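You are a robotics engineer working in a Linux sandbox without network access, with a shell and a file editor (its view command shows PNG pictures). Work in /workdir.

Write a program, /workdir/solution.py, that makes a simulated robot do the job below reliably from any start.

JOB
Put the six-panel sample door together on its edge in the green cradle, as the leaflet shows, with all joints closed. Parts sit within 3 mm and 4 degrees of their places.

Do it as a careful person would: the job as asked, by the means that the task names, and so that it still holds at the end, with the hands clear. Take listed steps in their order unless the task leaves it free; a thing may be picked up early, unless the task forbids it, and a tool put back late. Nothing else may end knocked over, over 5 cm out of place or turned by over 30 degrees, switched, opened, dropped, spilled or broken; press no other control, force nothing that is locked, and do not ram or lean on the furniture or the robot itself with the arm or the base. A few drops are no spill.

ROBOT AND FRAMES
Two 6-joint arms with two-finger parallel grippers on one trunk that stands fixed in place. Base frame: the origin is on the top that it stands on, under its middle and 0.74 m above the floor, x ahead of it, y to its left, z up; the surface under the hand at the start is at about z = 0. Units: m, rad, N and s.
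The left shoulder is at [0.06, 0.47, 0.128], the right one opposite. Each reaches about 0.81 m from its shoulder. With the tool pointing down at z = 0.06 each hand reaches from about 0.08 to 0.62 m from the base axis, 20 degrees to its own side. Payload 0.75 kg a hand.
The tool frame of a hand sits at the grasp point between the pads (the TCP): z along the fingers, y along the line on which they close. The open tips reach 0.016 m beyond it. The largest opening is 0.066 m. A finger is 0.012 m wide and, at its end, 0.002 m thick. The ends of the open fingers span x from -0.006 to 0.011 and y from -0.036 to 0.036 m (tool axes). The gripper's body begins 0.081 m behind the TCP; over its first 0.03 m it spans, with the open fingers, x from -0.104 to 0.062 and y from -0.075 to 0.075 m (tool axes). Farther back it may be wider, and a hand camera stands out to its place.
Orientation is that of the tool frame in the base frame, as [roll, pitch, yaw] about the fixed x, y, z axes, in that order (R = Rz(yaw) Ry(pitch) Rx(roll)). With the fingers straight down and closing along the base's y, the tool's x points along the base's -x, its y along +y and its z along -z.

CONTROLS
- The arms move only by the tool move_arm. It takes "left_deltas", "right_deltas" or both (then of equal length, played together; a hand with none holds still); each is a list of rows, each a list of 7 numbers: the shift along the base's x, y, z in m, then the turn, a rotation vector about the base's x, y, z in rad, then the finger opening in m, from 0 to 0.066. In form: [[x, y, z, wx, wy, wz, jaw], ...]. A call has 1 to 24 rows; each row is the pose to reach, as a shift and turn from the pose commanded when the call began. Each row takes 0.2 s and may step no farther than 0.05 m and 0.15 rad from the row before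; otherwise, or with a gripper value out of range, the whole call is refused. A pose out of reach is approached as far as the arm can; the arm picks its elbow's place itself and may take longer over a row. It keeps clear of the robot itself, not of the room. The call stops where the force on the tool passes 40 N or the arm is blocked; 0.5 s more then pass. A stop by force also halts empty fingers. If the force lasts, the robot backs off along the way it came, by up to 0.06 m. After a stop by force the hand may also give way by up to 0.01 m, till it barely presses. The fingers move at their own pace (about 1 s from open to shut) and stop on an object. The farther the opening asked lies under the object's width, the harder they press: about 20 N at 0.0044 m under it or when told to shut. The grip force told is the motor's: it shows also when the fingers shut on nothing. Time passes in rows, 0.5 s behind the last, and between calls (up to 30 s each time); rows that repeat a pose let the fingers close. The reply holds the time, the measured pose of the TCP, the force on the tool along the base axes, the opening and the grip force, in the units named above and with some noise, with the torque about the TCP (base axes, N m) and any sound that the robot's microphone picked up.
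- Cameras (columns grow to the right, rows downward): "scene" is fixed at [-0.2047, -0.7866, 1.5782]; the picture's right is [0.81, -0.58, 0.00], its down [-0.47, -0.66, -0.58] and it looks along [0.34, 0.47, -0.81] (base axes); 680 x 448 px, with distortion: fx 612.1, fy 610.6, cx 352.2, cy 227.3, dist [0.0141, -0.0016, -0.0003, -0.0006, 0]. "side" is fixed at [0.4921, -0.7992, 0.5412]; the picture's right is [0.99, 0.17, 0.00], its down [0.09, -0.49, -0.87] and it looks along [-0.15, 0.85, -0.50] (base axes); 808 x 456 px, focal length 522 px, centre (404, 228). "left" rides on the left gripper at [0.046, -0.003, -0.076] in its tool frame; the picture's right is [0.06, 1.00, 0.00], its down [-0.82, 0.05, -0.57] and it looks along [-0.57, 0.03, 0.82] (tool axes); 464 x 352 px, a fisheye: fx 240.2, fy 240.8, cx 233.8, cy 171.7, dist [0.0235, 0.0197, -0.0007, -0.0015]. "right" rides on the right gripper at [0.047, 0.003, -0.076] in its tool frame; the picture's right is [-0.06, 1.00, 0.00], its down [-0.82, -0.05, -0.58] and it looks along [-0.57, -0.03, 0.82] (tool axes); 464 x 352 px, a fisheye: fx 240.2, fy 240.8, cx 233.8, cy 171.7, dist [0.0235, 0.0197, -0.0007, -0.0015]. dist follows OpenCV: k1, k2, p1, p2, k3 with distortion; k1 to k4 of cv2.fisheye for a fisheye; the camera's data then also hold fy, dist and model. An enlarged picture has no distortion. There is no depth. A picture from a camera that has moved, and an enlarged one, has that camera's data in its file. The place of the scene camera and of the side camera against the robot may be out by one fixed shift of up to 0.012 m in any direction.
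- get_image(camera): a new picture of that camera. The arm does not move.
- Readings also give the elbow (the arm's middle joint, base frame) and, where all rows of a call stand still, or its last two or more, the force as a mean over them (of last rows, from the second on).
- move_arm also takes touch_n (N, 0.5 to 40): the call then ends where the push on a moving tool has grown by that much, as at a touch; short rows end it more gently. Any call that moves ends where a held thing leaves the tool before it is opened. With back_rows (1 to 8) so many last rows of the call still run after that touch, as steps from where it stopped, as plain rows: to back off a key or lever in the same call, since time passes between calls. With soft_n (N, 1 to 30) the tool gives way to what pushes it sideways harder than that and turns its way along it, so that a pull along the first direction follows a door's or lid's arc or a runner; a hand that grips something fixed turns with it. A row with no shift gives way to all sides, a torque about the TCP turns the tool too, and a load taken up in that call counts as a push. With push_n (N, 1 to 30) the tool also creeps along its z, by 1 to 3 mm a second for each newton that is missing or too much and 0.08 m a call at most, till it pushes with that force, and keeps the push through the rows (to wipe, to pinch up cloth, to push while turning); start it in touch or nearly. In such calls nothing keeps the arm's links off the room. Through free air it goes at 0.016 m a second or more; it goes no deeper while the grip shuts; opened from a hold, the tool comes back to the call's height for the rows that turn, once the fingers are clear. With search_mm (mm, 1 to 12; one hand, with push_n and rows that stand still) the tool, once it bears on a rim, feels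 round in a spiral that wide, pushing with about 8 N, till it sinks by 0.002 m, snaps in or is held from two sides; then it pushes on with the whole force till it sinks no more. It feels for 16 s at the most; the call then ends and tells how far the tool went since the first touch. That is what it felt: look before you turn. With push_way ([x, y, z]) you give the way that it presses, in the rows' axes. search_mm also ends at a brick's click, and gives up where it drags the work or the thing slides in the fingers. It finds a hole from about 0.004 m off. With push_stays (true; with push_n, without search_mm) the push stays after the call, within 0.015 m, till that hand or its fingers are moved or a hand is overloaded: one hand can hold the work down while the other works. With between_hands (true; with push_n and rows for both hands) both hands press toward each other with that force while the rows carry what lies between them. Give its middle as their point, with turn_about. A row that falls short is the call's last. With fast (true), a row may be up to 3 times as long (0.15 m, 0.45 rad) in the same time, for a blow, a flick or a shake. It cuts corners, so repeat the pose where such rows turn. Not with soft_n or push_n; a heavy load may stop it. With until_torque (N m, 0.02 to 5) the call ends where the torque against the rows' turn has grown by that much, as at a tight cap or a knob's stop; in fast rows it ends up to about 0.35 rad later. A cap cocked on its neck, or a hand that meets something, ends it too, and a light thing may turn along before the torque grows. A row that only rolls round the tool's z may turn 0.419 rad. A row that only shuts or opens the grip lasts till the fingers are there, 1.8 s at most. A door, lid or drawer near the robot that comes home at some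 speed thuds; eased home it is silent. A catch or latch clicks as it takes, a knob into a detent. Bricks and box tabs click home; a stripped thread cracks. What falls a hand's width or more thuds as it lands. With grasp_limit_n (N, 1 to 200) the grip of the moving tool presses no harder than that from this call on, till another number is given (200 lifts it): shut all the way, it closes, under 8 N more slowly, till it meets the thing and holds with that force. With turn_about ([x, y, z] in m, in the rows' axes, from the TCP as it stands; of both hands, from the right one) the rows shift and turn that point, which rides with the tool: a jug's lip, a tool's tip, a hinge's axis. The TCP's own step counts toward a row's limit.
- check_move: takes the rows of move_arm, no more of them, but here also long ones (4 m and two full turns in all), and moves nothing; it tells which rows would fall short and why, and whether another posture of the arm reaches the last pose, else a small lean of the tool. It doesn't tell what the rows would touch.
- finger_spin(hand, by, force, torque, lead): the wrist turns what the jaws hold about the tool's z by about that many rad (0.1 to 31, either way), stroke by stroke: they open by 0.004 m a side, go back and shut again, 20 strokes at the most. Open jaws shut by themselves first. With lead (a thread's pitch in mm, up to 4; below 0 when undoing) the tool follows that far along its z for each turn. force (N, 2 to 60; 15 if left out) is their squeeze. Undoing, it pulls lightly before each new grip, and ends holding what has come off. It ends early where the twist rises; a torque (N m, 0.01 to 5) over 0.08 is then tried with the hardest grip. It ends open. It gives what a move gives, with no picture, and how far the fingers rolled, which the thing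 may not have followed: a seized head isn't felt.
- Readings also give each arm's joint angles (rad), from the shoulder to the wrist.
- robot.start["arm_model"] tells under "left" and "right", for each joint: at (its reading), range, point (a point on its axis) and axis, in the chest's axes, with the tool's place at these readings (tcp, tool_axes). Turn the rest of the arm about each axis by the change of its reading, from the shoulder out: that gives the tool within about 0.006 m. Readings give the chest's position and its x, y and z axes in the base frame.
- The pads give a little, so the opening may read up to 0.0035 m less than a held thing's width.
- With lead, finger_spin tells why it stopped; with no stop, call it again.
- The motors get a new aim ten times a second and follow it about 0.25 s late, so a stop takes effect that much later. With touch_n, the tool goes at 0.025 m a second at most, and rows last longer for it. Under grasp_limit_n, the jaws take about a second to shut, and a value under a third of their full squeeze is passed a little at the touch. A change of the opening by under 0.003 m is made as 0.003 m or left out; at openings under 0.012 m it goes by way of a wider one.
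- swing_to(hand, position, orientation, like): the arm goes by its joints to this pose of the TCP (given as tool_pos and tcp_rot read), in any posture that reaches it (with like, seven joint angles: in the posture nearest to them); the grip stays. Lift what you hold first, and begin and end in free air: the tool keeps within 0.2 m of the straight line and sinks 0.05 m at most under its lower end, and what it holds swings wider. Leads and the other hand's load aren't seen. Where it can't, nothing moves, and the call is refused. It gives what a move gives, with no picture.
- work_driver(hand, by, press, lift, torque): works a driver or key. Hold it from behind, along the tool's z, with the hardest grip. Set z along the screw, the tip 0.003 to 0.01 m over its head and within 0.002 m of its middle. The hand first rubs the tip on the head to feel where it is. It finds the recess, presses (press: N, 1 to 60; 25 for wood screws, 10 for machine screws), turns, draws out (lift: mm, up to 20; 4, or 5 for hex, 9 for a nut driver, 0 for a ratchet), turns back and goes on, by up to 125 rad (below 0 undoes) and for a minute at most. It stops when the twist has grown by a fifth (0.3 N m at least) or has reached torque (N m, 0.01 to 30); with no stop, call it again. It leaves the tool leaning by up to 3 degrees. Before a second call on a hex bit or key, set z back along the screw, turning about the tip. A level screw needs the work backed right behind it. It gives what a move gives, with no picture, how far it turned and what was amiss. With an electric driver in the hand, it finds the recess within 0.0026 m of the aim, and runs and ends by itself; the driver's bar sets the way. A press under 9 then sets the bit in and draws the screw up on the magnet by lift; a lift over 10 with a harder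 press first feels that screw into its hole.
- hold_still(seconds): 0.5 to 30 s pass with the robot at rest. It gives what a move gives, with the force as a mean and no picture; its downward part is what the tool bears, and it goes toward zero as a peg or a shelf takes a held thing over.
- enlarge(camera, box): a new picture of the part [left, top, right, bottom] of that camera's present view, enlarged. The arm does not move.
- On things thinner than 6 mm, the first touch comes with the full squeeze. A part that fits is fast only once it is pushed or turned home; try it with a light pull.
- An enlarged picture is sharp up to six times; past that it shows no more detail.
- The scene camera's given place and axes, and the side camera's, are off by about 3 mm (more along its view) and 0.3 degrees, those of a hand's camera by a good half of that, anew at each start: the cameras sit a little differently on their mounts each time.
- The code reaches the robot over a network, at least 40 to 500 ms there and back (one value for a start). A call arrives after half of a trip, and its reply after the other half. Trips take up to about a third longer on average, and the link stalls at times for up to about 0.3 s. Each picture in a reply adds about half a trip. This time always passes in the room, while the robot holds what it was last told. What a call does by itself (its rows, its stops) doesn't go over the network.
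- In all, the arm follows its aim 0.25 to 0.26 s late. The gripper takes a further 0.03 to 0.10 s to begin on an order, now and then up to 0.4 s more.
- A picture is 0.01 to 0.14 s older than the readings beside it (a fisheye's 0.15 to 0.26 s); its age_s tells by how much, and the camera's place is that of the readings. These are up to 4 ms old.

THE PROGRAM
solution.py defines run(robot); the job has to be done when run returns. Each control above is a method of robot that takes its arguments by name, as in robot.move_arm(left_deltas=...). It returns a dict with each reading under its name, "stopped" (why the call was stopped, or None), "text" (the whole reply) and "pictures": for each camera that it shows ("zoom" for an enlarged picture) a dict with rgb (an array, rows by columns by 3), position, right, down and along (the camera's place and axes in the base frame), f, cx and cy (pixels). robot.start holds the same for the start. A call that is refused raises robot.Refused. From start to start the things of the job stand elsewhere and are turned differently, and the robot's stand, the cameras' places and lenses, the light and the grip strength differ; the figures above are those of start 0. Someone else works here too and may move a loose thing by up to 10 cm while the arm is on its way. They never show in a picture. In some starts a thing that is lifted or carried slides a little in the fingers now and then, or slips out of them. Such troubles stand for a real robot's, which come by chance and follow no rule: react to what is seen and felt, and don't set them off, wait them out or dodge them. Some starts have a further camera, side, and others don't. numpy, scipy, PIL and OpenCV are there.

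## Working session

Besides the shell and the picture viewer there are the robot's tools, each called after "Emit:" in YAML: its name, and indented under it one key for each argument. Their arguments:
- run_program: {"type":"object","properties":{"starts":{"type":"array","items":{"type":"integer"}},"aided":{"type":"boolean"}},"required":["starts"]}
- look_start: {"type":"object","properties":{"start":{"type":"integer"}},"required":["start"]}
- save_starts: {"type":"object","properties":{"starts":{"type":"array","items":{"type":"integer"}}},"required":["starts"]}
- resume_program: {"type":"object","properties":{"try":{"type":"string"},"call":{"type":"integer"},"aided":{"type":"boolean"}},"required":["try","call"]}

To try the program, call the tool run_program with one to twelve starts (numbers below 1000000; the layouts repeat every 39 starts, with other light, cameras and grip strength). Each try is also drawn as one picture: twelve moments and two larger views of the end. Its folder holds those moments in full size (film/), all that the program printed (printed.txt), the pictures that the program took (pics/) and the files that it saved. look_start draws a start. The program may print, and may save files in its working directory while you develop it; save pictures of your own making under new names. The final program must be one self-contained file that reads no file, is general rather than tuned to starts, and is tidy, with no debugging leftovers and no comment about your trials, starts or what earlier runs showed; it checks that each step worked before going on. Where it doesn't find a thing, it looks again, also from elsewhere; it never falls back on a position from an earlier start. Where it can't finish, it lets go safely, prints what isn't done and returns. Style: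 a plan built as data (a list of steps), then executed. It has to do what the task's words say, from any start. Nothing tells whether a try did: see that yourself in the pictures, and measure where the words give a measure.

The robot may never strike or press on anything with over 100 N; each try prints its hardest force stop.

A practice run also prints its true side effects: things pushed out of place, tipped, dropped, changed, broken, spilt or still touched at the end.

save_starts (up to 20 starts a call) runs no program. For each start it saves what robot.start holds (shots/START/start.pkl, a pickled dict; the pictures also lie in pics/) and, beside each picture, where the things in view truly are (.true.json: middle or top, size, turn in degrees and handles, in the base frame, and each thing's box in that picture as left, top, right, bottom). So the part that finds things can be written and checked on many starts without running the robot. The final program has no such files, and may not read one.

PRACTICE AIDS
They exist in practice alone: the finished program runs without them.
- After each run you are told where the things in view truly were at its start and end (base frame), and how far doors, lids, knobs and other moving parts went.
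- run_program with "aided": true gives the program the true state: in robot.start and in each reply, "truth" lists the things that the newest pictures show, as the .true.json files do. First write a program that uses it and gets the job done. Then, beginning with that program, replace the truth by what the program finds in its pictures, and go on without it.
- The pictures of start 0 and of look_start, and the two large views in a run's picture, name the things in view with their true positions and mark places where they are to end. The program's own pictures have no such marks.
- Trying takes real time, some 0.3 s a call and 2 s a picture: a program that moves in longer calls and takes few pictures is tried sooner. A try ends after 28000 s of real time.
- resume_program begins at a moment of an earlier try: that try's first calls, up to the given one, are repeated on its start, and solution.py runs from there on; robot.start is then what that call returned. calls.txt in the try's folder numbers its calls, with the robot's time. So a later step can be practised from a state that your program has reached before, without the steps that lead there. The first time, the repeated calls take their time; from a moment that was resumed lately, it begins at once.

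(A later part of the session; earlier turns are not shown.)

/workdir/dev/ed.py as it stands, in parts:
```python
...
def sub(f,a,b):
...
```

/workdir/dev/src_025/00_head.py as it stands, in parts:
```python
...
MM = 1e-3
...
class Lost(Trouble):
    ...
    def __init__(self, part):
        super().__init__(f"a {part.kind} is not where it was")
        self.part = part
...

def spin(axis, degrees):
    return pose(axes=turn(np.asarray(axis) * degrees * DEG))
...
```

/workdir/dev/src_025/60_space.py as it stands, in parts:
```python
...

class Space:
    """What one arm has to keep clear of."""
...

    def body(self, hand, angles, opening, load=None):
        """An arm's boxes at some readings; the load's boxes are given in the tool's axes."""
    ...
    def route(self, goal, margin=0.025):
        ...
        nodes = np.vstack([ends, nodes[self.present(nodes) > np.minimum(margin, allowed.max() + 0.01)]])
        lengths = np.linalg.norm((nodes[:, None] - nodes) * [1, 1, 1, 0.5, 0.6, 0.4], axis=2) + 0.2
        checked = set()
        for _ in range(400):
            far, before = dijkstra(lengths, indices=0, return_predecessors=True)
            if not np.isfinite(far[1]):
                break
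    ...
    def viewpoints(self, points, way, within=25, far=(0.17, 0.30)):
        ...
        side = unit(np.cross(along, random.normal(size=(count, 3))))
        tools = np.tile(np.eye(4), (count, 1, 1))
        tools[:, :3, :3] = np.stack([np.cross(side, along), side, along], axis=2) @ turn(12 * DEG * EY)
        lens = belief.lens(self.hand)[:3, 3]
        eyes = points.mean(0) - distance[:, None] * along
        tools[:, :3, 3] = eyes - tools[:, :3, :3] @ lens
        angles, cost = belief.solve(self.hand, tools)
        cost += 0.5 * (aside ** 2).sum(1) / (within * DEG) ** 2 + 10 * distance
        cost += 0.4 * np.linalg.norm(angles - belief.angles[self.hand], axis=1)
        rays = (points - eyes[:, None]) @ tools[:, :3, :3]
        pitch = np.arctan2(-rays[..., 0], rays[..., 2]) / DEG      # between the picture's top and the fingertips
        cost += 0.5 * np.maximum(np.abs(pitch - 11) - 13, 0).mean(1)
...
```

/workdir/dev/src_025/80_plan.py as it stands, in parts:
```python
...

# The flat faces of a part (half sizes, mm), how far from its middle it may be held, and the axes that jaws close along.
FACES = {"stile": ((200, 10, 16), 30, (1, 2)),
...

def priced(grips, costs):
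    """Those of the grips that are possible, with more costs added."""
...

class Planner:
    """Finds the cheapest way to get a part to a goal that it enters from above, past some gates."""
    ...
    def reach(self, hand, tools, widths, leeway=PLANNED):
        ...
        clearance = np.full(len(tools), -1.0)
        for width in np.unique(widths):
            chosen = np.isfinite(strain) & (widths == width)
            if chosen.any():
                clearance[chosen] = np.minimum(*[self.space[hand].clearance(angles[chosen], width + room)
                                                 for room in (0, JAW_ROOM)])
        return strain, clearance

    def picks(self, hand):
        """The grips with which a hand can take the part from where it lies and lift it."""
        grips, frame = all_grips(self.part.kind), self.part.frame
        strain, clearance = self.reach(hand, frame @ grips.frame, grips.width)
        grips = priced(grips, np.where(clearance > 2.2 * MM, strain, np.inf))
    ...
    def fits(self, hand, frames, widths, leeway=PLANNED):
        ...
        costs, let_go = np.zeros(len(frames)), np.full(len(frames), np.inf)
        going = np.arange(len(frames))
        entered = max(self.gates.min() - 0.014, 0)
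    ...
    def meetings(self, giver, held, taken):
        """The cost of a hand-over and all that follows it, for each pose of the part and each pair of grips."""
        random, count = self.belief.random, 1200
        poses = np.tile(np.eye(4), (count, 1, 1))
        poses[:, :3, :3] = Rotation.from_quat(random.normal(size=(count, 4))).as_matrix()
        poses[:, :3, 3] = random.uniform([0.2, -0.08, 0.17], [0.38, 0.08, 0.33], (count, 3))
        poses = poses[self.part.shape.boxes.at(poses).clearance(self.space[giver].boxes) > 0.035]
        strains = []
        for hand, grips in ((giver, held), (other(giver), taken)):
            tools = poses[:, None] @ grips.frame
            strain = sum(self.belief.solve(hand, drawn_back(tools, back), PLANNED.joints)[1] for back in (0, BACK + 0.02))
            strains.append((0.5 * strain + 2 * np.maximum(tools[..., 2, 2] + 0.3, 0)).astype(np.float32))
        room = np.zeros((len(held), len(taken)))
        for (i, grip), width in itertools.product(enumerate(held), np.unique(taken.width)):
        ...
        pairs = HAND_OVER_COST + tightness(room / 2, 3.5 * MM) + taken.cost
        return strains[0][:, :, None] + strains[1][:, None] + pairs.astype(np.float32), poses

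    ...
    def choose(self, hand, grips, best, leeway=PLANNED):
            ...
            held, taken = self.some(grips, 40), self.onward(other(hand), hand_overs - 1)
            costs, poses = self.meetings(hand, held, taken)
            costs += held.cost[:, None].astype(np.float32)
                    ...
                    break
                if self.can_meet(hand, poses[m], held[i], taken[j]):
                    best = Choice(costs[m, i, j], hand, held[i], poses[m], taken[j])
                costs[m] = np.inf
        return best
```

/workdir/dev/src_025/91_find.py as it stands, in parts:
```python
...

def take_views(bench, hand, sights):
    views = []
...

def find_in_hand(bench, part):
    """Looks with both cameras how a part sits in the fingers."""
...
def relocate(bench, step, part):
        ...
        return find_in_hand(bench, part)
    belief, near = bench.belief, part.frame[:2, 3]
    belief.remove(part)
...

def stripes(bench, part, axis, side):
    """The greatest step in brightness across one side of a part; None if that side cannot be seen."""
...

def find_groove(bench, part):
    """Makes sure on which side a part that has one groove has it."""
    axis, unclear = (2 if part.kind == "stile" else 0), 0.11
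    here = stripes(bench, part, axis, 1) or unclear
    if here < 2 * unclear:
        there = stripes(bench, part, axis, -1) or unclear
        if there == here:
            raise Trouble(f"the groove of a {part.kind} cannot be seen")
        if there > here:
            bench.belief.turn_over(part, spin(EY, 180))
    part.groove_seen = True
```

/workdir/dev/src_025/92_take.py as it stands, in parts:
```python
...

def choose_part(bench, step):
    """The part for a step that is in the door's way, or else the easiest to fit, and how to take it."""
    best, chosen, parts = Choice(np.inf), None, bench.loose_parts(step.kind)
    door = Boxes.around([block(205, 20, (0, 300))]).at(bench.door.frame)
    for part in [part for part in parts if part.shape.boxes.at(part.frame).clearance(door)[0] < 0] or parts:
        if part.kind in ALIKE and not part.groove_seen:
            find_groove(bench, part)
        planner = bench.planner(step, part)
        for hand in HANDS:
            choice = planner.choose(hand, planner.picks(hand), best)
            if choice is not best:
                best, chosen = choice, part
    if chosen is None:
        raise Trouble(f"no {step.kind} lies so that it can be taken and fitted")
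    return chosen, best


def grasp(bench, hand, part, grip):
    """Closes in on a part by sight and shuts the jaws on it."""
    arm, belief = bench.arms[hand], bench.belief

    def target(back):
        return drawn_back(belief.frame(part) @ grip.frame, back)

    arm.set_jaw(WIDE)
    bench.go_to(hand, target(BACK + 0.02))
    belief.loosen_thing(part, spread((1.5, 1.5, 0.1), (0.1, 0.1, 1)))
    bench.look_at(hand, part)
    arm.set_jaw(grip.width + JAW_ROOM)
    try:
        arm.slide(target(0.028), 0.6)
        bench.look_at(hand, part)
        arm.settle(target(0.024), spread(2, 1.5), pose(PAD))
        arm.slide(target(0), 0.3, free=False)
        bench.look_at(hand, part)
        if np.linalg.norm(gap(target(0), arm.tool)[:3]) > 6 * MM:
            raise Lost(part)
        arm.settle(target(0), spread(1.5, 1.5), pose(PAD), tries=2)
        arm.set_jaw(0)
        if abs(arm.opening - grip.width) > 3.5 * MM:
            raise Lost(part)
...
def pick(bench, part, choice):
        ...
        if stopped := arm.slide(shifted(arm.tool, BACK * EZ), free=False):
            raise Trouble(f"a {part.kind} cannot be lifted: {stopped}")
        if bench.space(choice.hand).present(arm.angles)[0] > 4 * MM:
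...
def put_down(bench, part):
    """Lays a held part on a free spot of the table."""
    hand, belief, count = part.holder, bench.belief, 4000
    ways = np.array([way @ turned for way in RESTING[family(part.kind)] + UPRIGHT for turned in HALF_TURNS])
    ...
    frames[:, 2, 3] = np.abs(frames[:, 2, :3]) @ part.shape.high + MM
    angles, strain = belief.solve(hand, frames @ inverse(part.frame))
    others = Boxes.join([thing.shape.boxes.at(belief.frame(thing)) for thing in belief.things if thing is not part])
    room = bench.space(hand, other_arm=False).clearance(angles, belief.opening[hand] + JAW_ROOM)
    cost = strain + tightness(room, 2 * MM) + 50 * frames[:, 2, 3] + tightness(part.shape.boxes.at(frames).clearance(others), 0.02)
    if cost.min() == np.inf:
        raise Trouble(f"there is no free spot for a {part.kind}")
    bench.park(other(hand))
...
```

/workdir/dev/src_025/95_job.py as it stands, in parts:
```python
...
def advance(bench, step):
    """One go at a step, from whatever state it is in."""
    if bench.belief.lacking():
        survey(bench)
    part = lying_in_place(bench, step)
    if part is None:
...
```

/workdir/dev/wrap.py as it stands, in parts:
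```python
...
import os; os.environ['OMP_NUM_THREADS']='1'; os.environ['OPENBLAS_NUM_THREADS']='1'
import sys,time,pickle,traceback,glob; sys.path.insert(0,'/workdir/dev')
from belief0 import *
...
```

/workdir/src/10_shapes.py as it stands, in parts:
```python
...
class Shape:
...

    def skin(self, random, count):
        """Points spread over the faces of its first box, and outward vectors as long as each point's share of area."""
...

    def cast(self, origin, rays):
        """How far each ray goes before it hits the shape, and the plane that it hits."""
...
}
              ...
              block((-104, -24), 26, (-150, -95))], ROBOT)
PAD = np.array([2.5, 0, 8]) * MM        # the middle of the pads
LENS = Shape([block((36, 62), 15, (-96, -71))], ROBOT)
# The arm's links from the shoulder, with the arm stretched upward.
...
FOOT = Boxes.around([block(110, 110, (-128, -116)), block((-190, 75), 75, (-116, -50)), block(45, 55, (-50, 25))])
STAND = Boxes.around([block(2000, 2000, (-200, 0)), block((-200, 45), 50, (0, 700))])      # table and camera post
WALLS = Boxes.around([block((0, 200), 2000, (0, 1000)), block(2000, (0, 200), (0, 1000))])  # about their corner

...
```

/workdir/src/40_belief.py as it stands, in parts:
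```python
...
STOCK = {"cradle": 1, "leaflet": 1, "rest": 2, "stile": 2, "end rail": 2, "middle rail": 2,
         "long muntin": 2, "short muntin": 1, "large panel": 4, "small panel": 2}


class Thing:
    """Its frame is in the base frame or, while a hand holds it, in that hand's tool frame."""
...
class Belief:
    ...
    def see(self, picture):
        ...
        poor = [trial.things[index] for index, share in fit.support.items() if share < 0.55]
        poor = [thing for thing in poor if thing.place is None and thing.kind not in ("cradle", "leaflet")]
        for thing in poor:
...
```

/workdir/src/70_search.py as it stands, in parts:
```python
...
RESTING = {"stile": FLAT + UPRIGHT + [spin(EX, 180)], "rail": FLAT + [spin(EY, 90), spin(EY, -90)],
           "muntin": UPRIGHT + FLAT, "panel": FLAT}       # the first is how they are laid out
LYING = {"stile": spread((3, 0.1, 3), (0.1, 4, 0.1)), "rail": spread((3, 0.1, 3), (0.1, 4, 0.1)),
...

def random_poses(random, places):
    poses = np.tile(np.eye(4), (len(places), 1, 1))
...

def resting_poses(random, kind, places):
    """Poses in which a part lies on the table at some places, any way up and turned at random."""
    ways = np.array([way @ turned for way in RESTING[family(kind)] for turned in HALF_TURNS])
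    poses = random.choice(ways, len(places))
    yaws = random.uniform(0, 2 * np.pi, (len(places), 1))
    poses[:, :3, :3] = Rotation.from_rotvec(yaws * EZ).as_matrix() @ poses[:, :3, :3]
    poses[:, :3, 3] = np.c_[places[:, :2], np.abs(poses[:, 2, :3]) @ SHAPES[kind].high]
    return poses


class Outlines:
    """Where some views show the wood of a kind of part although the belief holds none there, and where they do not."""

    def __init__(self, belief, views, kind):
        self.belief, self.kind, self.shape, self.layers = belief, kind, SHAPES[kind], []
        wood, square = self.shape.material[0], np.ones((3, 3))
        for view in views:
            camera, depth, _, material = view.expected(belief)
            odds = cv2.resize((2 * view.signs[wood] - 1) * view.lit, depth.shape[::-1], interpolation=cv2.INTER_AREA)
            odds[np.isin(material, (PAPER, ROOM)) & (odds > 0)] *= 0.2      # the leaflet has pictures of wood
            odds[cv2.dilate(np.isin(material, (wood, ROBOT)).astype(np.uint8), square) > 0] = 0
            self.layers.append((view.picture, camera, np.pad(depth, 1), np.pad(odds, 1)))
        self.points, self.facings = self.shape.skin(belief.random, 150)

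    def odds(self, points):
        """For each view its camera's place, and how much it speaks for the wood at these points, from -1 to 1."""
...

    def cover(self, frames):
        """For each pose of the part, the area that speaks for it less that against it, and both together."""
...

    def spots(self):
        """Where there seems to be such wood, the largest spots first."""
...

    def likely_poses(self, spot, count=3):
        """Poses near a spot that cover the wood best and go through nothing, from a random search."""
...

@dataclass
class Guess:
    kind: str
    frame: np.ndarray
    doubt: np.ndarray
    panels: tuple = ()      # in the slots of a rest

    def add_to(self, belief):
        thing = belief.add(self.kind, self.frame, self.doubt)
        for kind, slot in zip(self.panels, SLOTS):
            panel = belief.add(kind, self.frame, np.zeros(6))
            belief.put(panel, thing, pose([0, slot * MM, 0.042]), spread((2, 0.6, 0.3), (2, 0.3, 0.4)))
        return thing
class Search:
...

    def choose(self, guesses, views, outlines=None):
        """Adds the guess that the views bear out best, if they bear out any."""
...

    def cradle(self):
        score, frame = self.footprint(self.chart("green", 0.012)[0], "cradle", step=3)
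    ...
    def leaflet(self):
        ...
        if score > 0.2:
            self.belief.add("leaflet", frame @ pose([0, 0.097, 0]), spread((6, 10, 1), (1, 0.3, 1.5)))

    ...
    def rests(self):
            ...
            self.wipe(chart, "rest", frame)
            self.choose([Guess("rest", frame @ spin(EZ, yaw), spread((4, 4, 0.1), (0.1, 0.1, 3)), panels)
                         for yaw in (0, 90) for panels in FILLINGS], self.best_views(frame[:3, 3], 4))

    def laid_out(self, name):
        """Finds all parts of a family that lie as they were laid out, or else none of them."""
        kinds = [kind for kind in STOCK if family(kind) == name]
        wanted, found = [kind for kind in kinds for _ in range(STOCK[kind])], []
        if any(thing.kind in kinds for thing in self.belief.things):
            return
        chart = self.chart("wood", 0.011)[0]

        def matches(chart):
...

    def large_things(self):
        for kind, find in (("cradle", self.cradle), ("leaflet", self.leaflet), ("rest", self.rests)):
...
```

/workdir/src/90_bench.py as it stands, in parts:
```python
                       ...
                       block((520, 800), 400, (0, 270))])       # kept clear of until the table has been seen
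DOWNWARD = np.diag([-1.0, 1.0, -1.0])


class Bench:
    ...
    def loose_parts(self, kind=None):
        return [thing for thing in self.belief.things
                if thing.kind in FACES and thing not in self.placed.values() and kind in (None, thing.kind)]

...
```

```bash
cd /workdir; cat > /tmp/a.py <<'EOF'
import sys; sys.path.insert(0,'/workdir/dev')
from ed import *
f='70_search.py'
sub(f,'spread((6, 10, 1), (1, 0.3, 1.5))','spread((8, 8, 1), (1, 0.3, 1.5))')
between(f,'class Outlines:','    def odds(self, points):','''class Outlines:
    """Where some views show a sort of wood although the belief holds none there, and where they do not."""

    def __init__(self, belief, views, wood):
        self.belief, self.layers = belief, []
        for view in views:
            camera, depth, _, material = view.expected(belief)
            odds = cv2.resize((2 * view.signs[wood] - 1) * view.lit, depth.shape[::-1], interpolation=cv2.INTER_AREA)
            odds[np.isin(material, (PAPER, ROOM)) & (odds > 0)] *= 0.2      # the leaflet has pictures of wood
            odds[cv2.dilate(np.isin(material, (wood, ROBOT)).astype(np.uint8), np.ones((3, 3))) > 0] = 0
            self.layers.append((view.picture, camera, np.pad(depth, 1), np.pad(odds, 1)))

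''')
between(f,'    def cover(self, frames):','    def spots(self):','''    def cover(self, shape, frames):
        """For each pose of a shape, the area that speaks for it less that against it, and both together."""
        points, facings = (vectors @ frames[:, :3, :3].transpose(0, 2, 1) for vectors in shape.skin)
        total = np.zeros((2, len(frames)))
        for eye, odds in self.odds(points + frames[:, None, :3, 3]):
            areas = odds * np.maximum((facings * unit(eye - frames[:, None, :3, 3])).sum(2), 0)
            total += areas.sum(1), np.abs(areas).sum(1)
        return total

''')
between(f,'    def likely_poses(self, spot, count=3):','\n\n@dataclass\nclass Guess','''    def likely_poses(self, kind, spot):
        """A few poses of a part near a spot that cover the wood best and go through nothing, from a random search."""
        shape, random, solid = SHAPES[kind], self.belief.random, surroundings(self.belief, self.belief.things)

        def merit(frames):
            sunk = -shape.boxes.at(frames).clearance(solid, 0.0)
            below = np.abs(frames[:, 2, :3]) @ shape.high - frames[:, 2, 3]
            return self.cover(shape, frames)[0] * (1 - ramp(sunk, 0.009, 0.025)) * (1 - ramp(below, 0.002, 0.02))

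        places = spot + random.normal(0, 0.033, (6000, 3))
        places = random.choice(places[np.argsort(-self.occupancy(places))[:250]], 4000)
        frames = np.vstack([resting_poses(random, kind, places[:1500]), random_poses(random, places[1500:])])
        merits = merit(frames)
        for keep, size in zip((120, 80, 60, 40, 30, 20, 20, 12, 12, 12), np.geomspace(0.01, 0.0012, 10)):
            steps = random.normal(0, size, (1200, 6)) * (random.random((1200, 6)) < 0.6)
            steps[:keep] = 0
            steps = poses(steps[:, :3], Rotation.from_rotvec(steps[:, 3:] / shape.levers).as_matrix())
            brood = frames[np.argsort(-merits)[:keep]] @ steps.reshape(-1, keep, 4, 4)
            merits = merit(brood.reshape(-1, 4, 4)).reshape(-1, keep)
            frames, merits = brood[merits.argmax(0), np.arange(keep)], merits.max(0)
        chosen = []
        for frame in frames[np.argsort(-merits)]:
            if all(shape.apart(frame @ turned, known) > 6 * MM for known in chosen for turned in HALF_TURNS):
                chosen.append(frame)
        return chosen[:3]
''')
between(f,'def random_poses(','class Outlines:','''def resting_poses(random, kind, places):
    """Poses in which a part lies on the table at some places, any way up and turned at random."""
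    ways = [(way @ turned)[:3, :3] for way in RESTING[family(kind)] for turned in HALF_TURNS]
    yaws = Rotation.from_rotvec(random.uniform(0, 2 * np.pi, (len(places), 1)) * EZ)
    axes = yaws.as_matrix() @ random.choice(ways, len(places))
    return poses(np.c_[places[:, :2], np.abs(axes[:, 2]) @ SHAPES[kind].high], axes)


''')
between(f,'    def choose(self, guesses, views, outlines=None):','    def cradle(self):','''    def add_best(self, weighed):
        merit, best = max(weighed, key=lambda pair: pair[0], default=(0, None))
        return best.add_to(self.belief) if merit > 0 else None

''')
sub(f,'''            self.choose([Guess("rest", frame @ spin(EZ, yaw), spread((4, 4, 0.1), (0.1, 0.1, 3)), panels)
                         for yaw in (0, 90) for panels in FILLINGS], self.best_views(frame[:3, 3], 4))
''','''            views, doubt = self.best_views(frame[:3, 3], 4), spread((4, 4, 0.1), (0.1, 0.1, 3))
            self.add_best(self.weigh(Guess("rest", frame @ spin(EZ, yaw), doubt, panels), views)
                          for yaw in (0, 90) for panels in FILLINGS)
''')
between(f,'    def large_things(self):','','''    def fixtures(self):
        for kind, find in zip(FIXTURES, (self.cradle, self.leaflet, self.rests)):
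            if self.belief.lacking([kind]):
                find()
                self.review()

    def stray(self, wood, spot, likely=()):
        """Finds a lacking part near a spot, however it lies. Some likely kinds and poses may be given."""
        views, weighed = self.best_views(spot, 5), []
        outlines = Outlines(self.belief, views, wood)
        guesses = [(kind, frame @ spin(EX, roll)) for kind in self.belief.lacking(MADE_OF[wood])
                   for frame in outlines.likely_poses(kind, spot)
                   for roll in (0, 90)[:1 + (family(kind) == "muntin")]]        # its outline is much the same either way
        for kind, frame in [*guesses, *likely]:
            doubt = np.r_[[2.5 * MM] * 3, np.minimum(3.5 * MM / SHAPES[kind].levers, 0.2)]
            merit, guess = self.weigh(Guess(kind, frame, doubt), views)
            net, total = outlines.cover(SHAPES[kind], guess.frame[None])[:, 0]
            if net > 0.3 * total + 1e-4:
                weighed.append((merit * net / total, guess))
        if part := self.add_best(weighed):
            self.review()
        return part
''')
sub('40_belief.py','''"large panel": 4, "small panel": 2}
''','''"large panel": 4, "small panel": 2}
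FIXTURES, PARTS = list(STOCK)[:3], list(STOCK)[3:]
MADE_OF = {wood: [kind for kind in PARTS if SHAPES[kind].material[0] == wood] for wood in (OAK, WALNUT)}
''')
sub('40_belief.py','thing.kind not in ("cradle", "leaflet")','thing.kind in ["rest", *PARTS]')
between('10_shapes.py','    def skin(self, random, count):','    def cast(','''    @functools.cached_property
    def skin(self):
        """Points spread over the faces of its box, and outward vectors as long as each point's share of the area."""
        random, count, half = np.random.default_rng(0), 150, self.boxes.half[0]
        areas = 8 * half.prod() / half
        outward = random.choice(np.eye(3), count, p=areas / areas.sum()) * np.resize([1, -1], (count, 1))
        return np.where(outward, outward, random.uniform(-1, 1, (count, 3))) * half, outward * areas.sum() / count

''')
sub('00_head.py','''def spin(axis, degrees):''','''def poses(places, axes):
    result = np.tile(np.eye(4), (len(places), 1, 1))
    result[:, :3, :3], result[:, :3, 3] = axes, places
    return result


def random_poses(random, places):
    return poses(places, Rotation.from_quat(random.normal(size=(len(places), 4))).as_matrix())


def spin(axis, degrees):''')
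sub('10_shapes.py','''STAND = Boxes.around([block(2000, 2000, (-200, 0)), block((-200, 45), 50, (0, 700))])      # table and camera post
''','''SLAB = Boxes.around([block(2000, 2000, (-200, 0))])
POST = Boxes.around([block((-200, 45), 50, (0, 700))])
''')
f='60_space.py'
between(f,'class Space:','    def body(','''def surroundings(belief, things):
    """The boxes of what stands on the table: walls, the robot's post and feet, and these things."""
    feet = [FOOT.at(pose(chain.shoulder)) for chain in belief.chain.values()]
    return Boxes.join([WALLS.at(pose(belief.corner)), POST, *feet]
                      + [thing.shape.boxes.at(belief.frame(thing)) for thing in things])


class Space:
    """What one arm has to keep clear of."""

    def __init__(self, belief, hand, without=(), also=(), other_arm=True):
        self.belief, self.hand = belief, hand
        things = [thing for thing in belief.things
                  if thing not in without and thing.holder != hand and (other_arm or not thing.holder)]
        self.boxes = Boxes.join([SLAB, surroundings(belief, things), *also])
        if other_arm:
            self.avoid(other(hand), [belief.angles[other(hand)]])

''')
sub(f,'''        lengths = np.linalg.norm((nodes[:, None] - nodes) * [1, 1, 1, 0.5, 0.6, 0.4], axis=2) + 0.2
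''','''        lengths = np.linalg.norm((nodes[:, None] - nodes) * [1, 1, 1, 0.5, 0.6, 0.4], axis=2) + 0.2
        if self.belief.held_by(self.hand):      # a load is carried low
            heights = self.belief.tool(self.hand, nodes)[:, 2, 3]
            lengths *= 1 + 5 * (heights[:, None] + heights)
''')
sub(f,'''        tools = np.tile(np.eye(4), (count, 1, 1))
        tools[:, :3, :3] = np.stack([np.cross(side, along), side, along], axis=2) @ turn(12 * DEG * EY)
        lens = belief.lens(self.hand)[:3, 3]
        eyes = points.mean(0) - distance[:, None] * along
        tools[:, :3, 3] = eyes - tools[:, :3, :3] @ lens
''','''        axes = np.stack([np.cross(side, along), side, along], axis=2) @ turn(12 * DEG * EY)
        eyes = points.mean(0) - distance[:, None] * along
        tools = poses(eyes - axes @ belief.lens(self.hand)[:3, 3], axes)
''')
sub(f,'@ tools[:, :3, :3]\n','@ axes\n')

f='80_plan.py'
between(f,'# The flat faces of a part','def priced(','''# Where a part may be held: its faces (half sizes, mm), how far from its middle, and the axes that jaws close along.
FACES = {"stile": ((200, 10, 16), 30, (1, 2)),
         "end rail": ((18, 10, 63), 50, (0, 1)), "middle rail": ((16, 10, 63), 50, (0, 1)),
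         "long muntin": ((51.5, 10, 12), 40, (1, 2)), "short muntin": ((27.5, 10, 12), 40, (1, 2)),
         "large panel": ((40.5, 7, 14), 40, (1,)), "small panel": ((16.5, 7, 14), 40, (1,))}
RIMS = ((30, 9, 32.1), 12, (2,))        # a panel that lies flat can only be taken by its long edges


@functools.cache
def all_grips(kind, faces=None):
    """Poses of the tool in a part's axes. It costs to hold with little of the pads or far from the middle."""
    half, lever, axes = faces or FACES[kind]
    half, grips = np.array(half) * MM, []
    pad = np.array(list(itertools.product(np.linspace(-6, 6, 5), [0], np.linspace(-8, 8, 7)))) * MM
    for axis in axes:
        closing, first = np.eye(3)[axis], np.eye(3)[axis - 1]
        reach = np.minimum(half - 5 * MM, lever * MM) * (1 - closing)
        spots = np.unique(list(itertools.product(*np.linspace(-reach, reach, 5).T)), axis=0)
        for angle, side in itertools.product(range(0, 360, 10), (1, -1)):
            approach = turn(closing * angle * DEG) @ first
            tool = np.c_[np.cross(side * closing, approach), side * closing, approach]
            bare = (np.abs(spots[:, None] + pad @ tool.T) > half).any(2).mean(1)
            costs = 4 * bare + (np.linalg.norm(spots, axis=1) / (lever * MM)) ** 2
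            grips += [(pose(spot - tool @ PAD, tool), 2 * half[axis], cost) for spot, cost in zip(spots, costs)]
    grips = np.array(grips, GRIP).view(np.recarray)
    return grips[Boxes.join([PALM.boxes, LENS.boxes]).at(grips.frame).clearance(SHAPES[kind].boxes) > 10 * MM]


def present_grip(part):
    frame = inverse(part.frame)
    return np.array([(frame, 2 * part.shape.high[np.abs(frame[:3, 1]).argmax()], 0)], GRIP).view(np.recarray)


def is_tight(width):
    return width + JAW_ROOM > WIDE


''')
between(f,'    def picks(self, hand):','        strain, clearance = self.reach(hand, frame @','''    def picks(self, hand, frame):
        """The grips with which a hand can take the part from this pose and lift it."""
        flat = family(self.part.kind) == "panel" and abs(frame[2, 1]) > 0.85
        grips = all_grips(self.part.kind, RIMS if flat else None)
''')
sub(f,'going = np.arange(len(frames))','going = np.flatnonzero(~is_tight(widths))')
sub(f,'''        random, count = self.belief.random, 1200
        poses = np.tile(np.eye(4), (count, 1, 1))
        poses[:, :3, :3] = Rotation.from_quat(random.normal(size=(count, 4))).as_matrix()
        poses[:, :3, 3] = random.uniform([0.2, -0.08, 0.17], [0.38, 0.08, 0.33], (count, 3))
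        poses = poses[self.part.shape.boxes.at(poses).clearance(self.space[giver].boxes) > 0.035]
''','''        random = self.belief.random
        frames = random_poses(random, random.uniform([0.18, -0.08, 0.11], [0.38, 0.08, 0.33], (1500, 3)))
        frames = frames[self.part.shape.boxes.at(frames).clearance(self.space[giver].boxes) > 0.035]
''')
sub(f,'tools = poses[:, None] @ grips.frame','tools = frames[:, None] @ grips.frame')
sub(f,'''            strains.append((0.5 * strain + 2 * np.maximum(tools[..., 2, 2] + 0.3, 0)).astype(np.float32))
''','''            upward, height = np.maximum(tools[..., 2, 2] + 0.3, 0), tools[..., 2, 3] - 0.18
            palm = drawn_back(tools, 0.11)[..., 2, 3] - 0.075 * np.abs(tools[..., 2, 1])
            strains.append(np.where(palm > 0.07, 0.5 * strain + 2 * upward + 3 * height, np.inf).astype(np.float32))
''')
sub(f,'pairs.astype(np.float32), poses','pairs.astype(np.float32), frames')
sub(f,'costs, poses = self.meetings(hand, held, taken)','costs, frames = self.meetings(hand, held, taken)')
sub(f,'''                if self.can_meet(hand, poses[m], held[i], taken[j]):
                    best = Choice(costs[m, i, j], hand, held[i], poses[m], taken[j])
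                costs[m] = np.inf
        return best
''','''                if self.can_meet(hand, frames[m], held[i], taken[j]):
                    best = Choice(costs[m, i, j], hand, held[i], frames[m], taken[j])
                costs[m] = np.inf
        return best

    def pushers(self, hand, way, stops):
        """For each of some stops along a way, the cost and the best pose of a shut hand that pushes the part there."""
        random, part, count = self.belief.random, self.part, 300
        behind = np.min(part.shape.high / (np.abs(way @ part.frame[:3, :3]) + 1e-6))
        gaps, leans = random.uniform(0.01, 0.03, count), random.normal(0, 0.45, (count, 3)) * [1, 1, 0]
        tips = part.frame[:3, 3] - np.outer(behind + gaps, way)
        tips[:, 2] = np.maximum(tips[:, 2] - random.uniform(0, 0.008, count), 5 * MM)
        axes = Rotation.from_rotvec(leans) * Rotation.from_rotvec(random.uniform(0, 2 * np.pi, (count, 1)) * EZ)
        tools = poses(tips, axes.as_matrix() @ DOWNWARD) @ pose(-TIP)
        costs = 2 * (leans ** 2).sum(1) + 100 * gaps + tightness(hand_boxes(0).at(tools).clearance(
            part.shape.boxes.at(part.frame)), 3 * MM)
        for shift, opening in ((BACK * EZ, WIDE), (0 * EZ, 0)):
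            strain, clearance = self.reach(hand, pose(shift) @ tools, np.full(count, opening), AS_HELD)
            costs += strain + tightness(clearance, 2 * MM)
        for stop in stops:
            strain, clearance = self.reach(hand, poses(np.outer(gaps + stop - 0.008, way), np.eye(3)) @ tools,
                                           np.where(np.isfinite(costs), 0, np.nan), AS_HELD)
            costs += (strain + tightness(clearance, 2 * MM)) / len(stops)
            yield costs.min(), tools[costs.argmin()], gaps[costs.argmin()] - 0.008

    def shove(self):
        """The best push over the table for a part that cannot be taken where it lies."""
        part, best, stops = self.part, Shove(np.inf), np.arange(1, 13) * 0.01
        around = surroundings(self.belief, [thing for thing in self.belief.things if thing is not part])
        length = part.frame[:2, part.shape.high.argmax()]
        for angle, aside in itertools.product((0, 90, 180, 270), (-15, 0, 15)):
            way = turn((angle + aside) * DEG * EZ) @ unit(np.r_[length, 0] + 1e-3)
            frames = poses(np.outer(np.r_[0, stops], way), np.eye(3)) @ part.frame
            room = part.shape.boxes.at(frames).clearance(around, 0.08)
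            free = stops[np.cumprod(room[1:] > min(room[0], 8 * MM) - 1.5 * MM) > 0]
            pushes = zip(*[[(*push, hand) for push in self.pushers(hand, way, free)] for hand in HANDS])
            for i, both in enumerate(pushes, 1):
                cost, tool, slack, hand = min(both, key=lambda push: push[0])
                if cost < np.inf and (i % 4 == 0 or i == len(free) > 2):
                    ease = min(self.picks(taker, frames[i]).cost.min(initial=12) for taker in HANDS)
                    reach = min(np.linalg.norm(chain.shoulder - frames[i, :3, 3]) for chain in self.belief.chain.values())
                    cost = 0.3 * cost + ease - 60 * room[i] + 15 * abs(reach - 0.42)
                    if cost < best.cost:
                        best = Shove(cost, hand, inverse(part.frame) @ tool, way, stops[i - 1], slack)
        return best
''')
sub(f,'''class Planner:''','''@dataclass
class Shove:
    """A push with the tips of shut fingers."""
    cost: float
    hand: str = None
    tool: np.ndarray = None     # where it begins, in the part's axes
    way: np.ndarray = None
    far: float = 0              # the part goes
    slack: float = 0            # the fingers go before they touch it


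class Planner:''')
sub(f,'''        for width in np.unique(widths):
            chosen''','''        for width in np.unique(widths):
            chosen''')
sub(f,'''                clearance[chosen] = np.minimum(*[self.space[hand].clearance(angles[chosen], width + room)
                                                 for room in (0, JAW_ROOM)])
''','''                clearance[chosen] = np.min([self.space[hand].clearance(angles[chosen], opening)
                                            for opening in {width, width and min(width + JAW_ROOM, WIDE)}], axis=0)
''')
sub('10_shapes.py','''PAD = np.array([2.5, 0, 8]) * MM        # the middle of the pads
''','''PAD, TIP = np.array([[2.5, 0, 8], [2.5, 0, 16]]) * MM      # the middle of the pads, and their end
DOWNWARD = np.diag([-1.0, 1.0, -1.0])
''')
sub('90_bench.py','DOWNWARD = np.diag([-1.0, 1.0, -1.0])\n','')
sub('90_bench.py','thing.kind in FACES and','thing.kind in PARTS and')

f='91_find.py'
between(f,'def take_views(','def find_in_hand(','''def take_views(bench, hand, sights, within=8, far=(0.28, 0.36)):
    views = []
    bench.park(other(hand))
    for point, way in sights:
        if bench.face(hand, np.array([[*point, 0][:3]]), [*way, -1], within=within, far=far):
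            views.append(View(bench.belief, bench.arms[hand].picture()))
    return views


def view_spot(bench, spot, sides, far):
    """Views of a spot from some sides, given in degrees from the side of the nearer arm."""
    hand = bench.nearer_hand(spot)
    away = 0.45 * unit((spot - bench.belief.chain[hand].shoulder) * [1, 1, 0])
    return take_views(bench, hand, [(spot, (turn(side * DEG * EZ) @ away)[:2]) for side in sides], 13, far)


def track_down(bench, search, likely=()):
    """Takes a close look at wood that nothing accounts for, until no part is lacking."""
    for wood, kinds in MADE_OF.items():
        for spot in Outlines(bench.belief, search.views, wood).spots() if bench.belief.lacking(kinds) else []:
            if bench.belief.lacking(kinds):
                search.views += view_spot(bench, spot, (-100, 0, 100), (0.2, 0.3))
                search.review()
                search.stray(wood, spot, [(kind, frame) for kind, frame in likely if kind in kinds])


def survey(bench):
    """Looks the whole table over for whatever is lacking, twice if need be."""
    belief = bench.belief
    for _ in range(2):
        aside = belief.random.normal(0, 0.03, 2) * bool(belief.things)
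        search = Search(belief, [view for hand in HANDS for view in take_views(
            bench, hand, [(point + aside, way) for point, way in SURVEY[hand]])])
        search.review()
        search.fixtures()
        if belief.lacking(FIXTURES):
            continue
        if not bench.placed:
            search.walls()
            search.laid_out("stile", "rail")
            for spot in Outlines(belief, search.views, OAK).spots()[:len(belief.lacking()) + 2]:
                search.views += view_spot(bench, spot, (-45, 45), (0.26, 0.34))
            search.review()
            search.laid_out("stile", "rail", "muntin")
        track_down(bench, search)
        if not belief.lacking():
            break
    if belief.lacking(FIXTURES):
        raise Trouble("not found: " + ", ".join(belief.lacking(FIXTURES)))
    bench.unseen = []


def find_in_door(bench, step):
    """Looks for a step's part anywhere on its way into the door."""
    goal, top, views = bench.goal(step), step.gates[0].height, []
    for hand, slant in itertools.product(HANDS, (0.1, 0.7)):
        points = near_piece(step.kind, goal, hand)
        bench.park(other(hand))
        if bench.face_door(hand, np.vstack([points, points + top * EZ]), slant):
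            views.append(View(bench.belief, bench.arms[hand].picture()))
    search = Search(bench.belief, views)
    search.review()
    likely = [(step.kind, shifted(goal, rise * EZ)) for rise in np.arange(0, top + 0.006, 0.006)]
    return search.stray(SHAPES[step.kind].material[0], goal[:3, 3] + top / 3 * EZ, likely)


''')
between(f,'    belief, near = bench.belief, part.frame[:2, 3]','def stripes(','''    belief, spot = bench.belief, part.frame[:3, 3] * [1, 1, 0]
    bench.back_off()
    belief.remove(part)
    for hand, arm in bench.arms.items():
        if arm.jaw < WIDE and not belief.held_by(hand):
            arm.set_jaw(WIDE)
    bench.unseen = [Boxes.around([block(130, 130, (0, 80))]).at(pose(spot))]
    at_door = part.kind == step.kind and np.linalg.norm((spot - bench.goal(step)[:3, 3])[:2]) < 0.04
    if not (at_door and find_in_door(bench, step)):
        search = Search(belief, view_spot(bench, spot, (-110, 0, 110), (0.3, 0.4)))
        search.review()
        track_down(bench, search, [(part.kind, part.frame)])
    if belief.lacking([part.kind]):
        survey(bench)
    bench.unseen = []


''')
between(f,'def find_groove(','','''def find_groove(bench, part):
    """Makes sure on which side a part has its groove, if it has only one. Tells whether that is known."""
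    if part.kind in ALIKE and not part.groove_seen:
        axis, unclear = (2 if part.kind == "stile" else 0), 0.11
        here = stripes(bench, part, axis, 1) or unclear
        there = here < 2 * unclear and (stripes(bench, part, axis, -1) or unclear)
        if there > here:
            bench.belief.turn_over(part, spin(EY, 180))
        part.groove_seen = there != here
    return part.groove_seen or part.kind not in ALIKE
''')
f='70_search.py'
sub(f,'''    def laid_out(self, name):
        """Finds all parts of a family that lie as they were laid out, or else none of them."""
        kinds = [kind for kind in STOCK if family(kind) == name]
        wanted, found = [kind for kind in kinds for _ in range(STOCK[kind])], []
        if any(thing.kind in kinds for thing in self.belief.things):
            return
        chart = self.chart("wood", 0.011)[0]
''','''    def laid_out(self, *families):
        for name in families:
            if not any(family(thing.kind) == name for thing in self.belief.things):
                self.whole_family(name)

    def whole_family(self, name):
        """Finds all parts of a family that lie as they were laid out, or else none of them."""
        kinds = [kind for kind in PARTS if family(kind) == name]
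        wanted, found = [kind for kind in kinds for _ in range(STOCK[kind])], []
        chart = self.chart("wood", 0.011)[0]
''')
f='92_take.py'
between(f,'def choose_part(','def grasp(','''def choose_part(bench, step):
    """The part for a step that is in the door's way, or else the easiest to fit, and how to take it."""
    door = Boxes.around([block(205, 20, (0, 300))]).at(bench.door.frame)
    for _ in range(5):
        best, chosen, parts = Choice(np.inf), None, bench.loose_parts(step.kind)
        parts = [part for part in parts if part.shape.boxes.at(part.frame).clearance(door)[0] < 0] or parts
        for part in parts:
            if find_groove(bench, part):
                planner = bench.planner(step, part)
                for hand in HANDS:
                    choice = planner.choose(hand, planner.picks(hand, part.frame), best)
                    if choice is not best:
                        best, chosen = choice, part
        if chosen:
            return chosen, best
        push, part = min(((bench.planner(step, part).shove(), part) for part in parts),
                         key=lambda pair: pair[0].cost, default=(Shove(np.inf), None))
        if not push.hand:
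            break
        shove(bench, part, push)
        relocate(bench, step, part)
    raise Trouble(f"no {step.kind} lies so that it can be taken and fitted")


def shove(bench, part, push):
    """Pushes a part over the table with the fingertips."""
    arm = bench.arms[push.hand]
    bench.park(other(push.hand))
    bench.go_to(push.hand, shifted(part.frame @ push.tool, BACK * EZ))
    bench.look_at(push.hand, part)
    arm.set_jaw(0)
    start = part.frame @ push.tool
    arm.slide(shifted(start, 0.02 * EZ))
    arm.settle(shifted(start, 0.02 * EZ), spread(2, 3), pose(TIP))
    arm.slide(start, 0.3, free=False)
    arm.slide(shifted(start, (push.slack + push.far) * push.way), 0.2, free=False)
    arm.slide(shifted(arm.tool, 0.06 * EZ - 0.01 * push.way), free=False)
    part.frame = shifted(part.frame, push.far * push.way)


def straddle(bench, hand, part, tool):
    """For jaws hardly wider than a part: one finger eases it along, so that the other comes down just beside it."""
    def leaning(way, out, degrees):
        tip = carry(tool, TIP) + way * WIDE / 2
        return pose(tip + out * way) @ spin(unit(np.cross(EZ, way)), degrees) @ pose(-tip) @ tool

    def room(way):
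        angles, strain = bench.belief.solve(hand, leaning(way, 4 * MM, 11))
        return bench.space(hand, without=[part]).present(angles)[0] - min(strain, 50) * MM

    way = max(tool[:3, 1], -tool[:3, 1], key=room)
    for up, out, degrees, pace in ((20, 4, 11, 0.4), (0, 4, 11, 0.2), (0, -2.5, 11, 0.06), (0, -5, 0, 0.12)):
        bench.arms[hand].slide(shifted(leaning(way, out * MM, degrees), up * MM * EZ), pace, free=False)
    part.frame = shifted(part.frame, -4 * MM * way)
    bench.belief.loosen_thing(part, spread((2, 2, 0.3), (0.5, 0.5, 2)))


''')
sub(f,'''        arm.slide(target(0), 0.3, free=False)
''','''        if is_tight(grip.width):
            straddle(bench, hand, part, target(0))
        else:
            arm.slide(target(0), 0.3, free=False)
''')
sub(f,'spread((1.5, 1.5, 0.1), (0.1, 0.1, 1))','spread((2.5, 2.5, 0.3), (0.5, 0.5, 1))')
between(f,'    hand, belief, count = part.holder','    angles, strain = belief.solve(hand, frames @','''    hand, belief = part.holder, bench.belief
    places = belief.random.uniform([0.15, -0.5], [0.65, 0.5], (4000, 2))
    frames = pose(MM * EZ) @ resting_poses(belief.random, part.kind, places)
''')
sub(f,'''    others = Boxes.join([thing.shape.boxes.at(belief.frame(thing)) for thing in belief.things if thing is not part])
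''','''    others = surroundings(belief, [thing for thing in belief.things if thing is not part])
''')
sub('70_search.py','"panel": FLAT}','"panel": FLAT + UPRIGHT}')
sub('95_job.py','''    if bench.belief.lacking():
        survey(bench)
''','''    if bench.belief.lacking(FIXTURES) or not bench.loose_parts(step.kind):
        survey(bench)
''')
sub('00_head.py','f"a {part.kind} is not where it was"','f"the {part.kind} is not where it was"')
EOF
python /tmp/a.py; sed -i 's/f"a {part.kind} cannot/f"the {part.kind} cannot/; s/spot for a {part.kind}/spot for the {part.kind}/' src/92_take.py; python dev/names.py | head -20; grep -n "for n in('survey'" dev/wrap.py
```

```text
unused []
unused methods []
lines 2534 long 15
116:for n in('survey','examine','pick','hand_over','grasp','relocate','find_groove','let_go','press_down','put_down','find_in_door','find_in_hand','check_door','stripes','is_seated'):
```

```bash
cd /workdir; ls; ls dev; wc -l src/*; python dev/names.py; ls runs | tail -30
```

```text
dev
pics
runs
shots
solution.py
src
start0
__pycache__
b0.pkl
b1.pkl
base.py
belief0.py
beliefs
bundle.py
bundle2.py
calib.py
cradle_fit.py
driver.py
ed.py
fake.py
kinfit.py
lib.py
lv.sh
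mont.py
names.py
ortho.py
ov.py
plan_map.py
pm.py
resume.txt
sag.py
single_024.py
src_025
stats.py
steps.txt
sub.py
sysid.py
t_backlash.py
t_fric.py
t_fric2.py
t_plan.py
t_search.py
t_see.py
t_sup.py
top.py
truth0.json
wrap.py
   120 src/00_head.py
   222 src/10_shapes.py
    84 src/20_kin.py
   196 src/30_edges.py
   297 src/40_belief.py
   175 src/50_arm.py
   113 src/60_space.py
   337 src/70_search.py
   248 src/80_plan.py
    51 src/85_steps.py
   123 src/90_bench.py
   138 src/91_find.py
   160 src/92_take.py
   179 src/93_fit.py
    91 src/95_job.py
  2534 total
unused []
unused methods []
lines 2534 long 15
018_start0
018_start13
018_start3
018_start8
019_start13
020_start13
021_start0
021_start13
021_start3
022_start13
023_start10
023_start11
023_start14
023_start4
023_start7
023_start9
024_start16
024_start17
025_start17
025_start19
025_start20
025_start23
025_start24
025_start25
025_start26
025_start28
025_start29
025_start30
025_start4
025_start9
```

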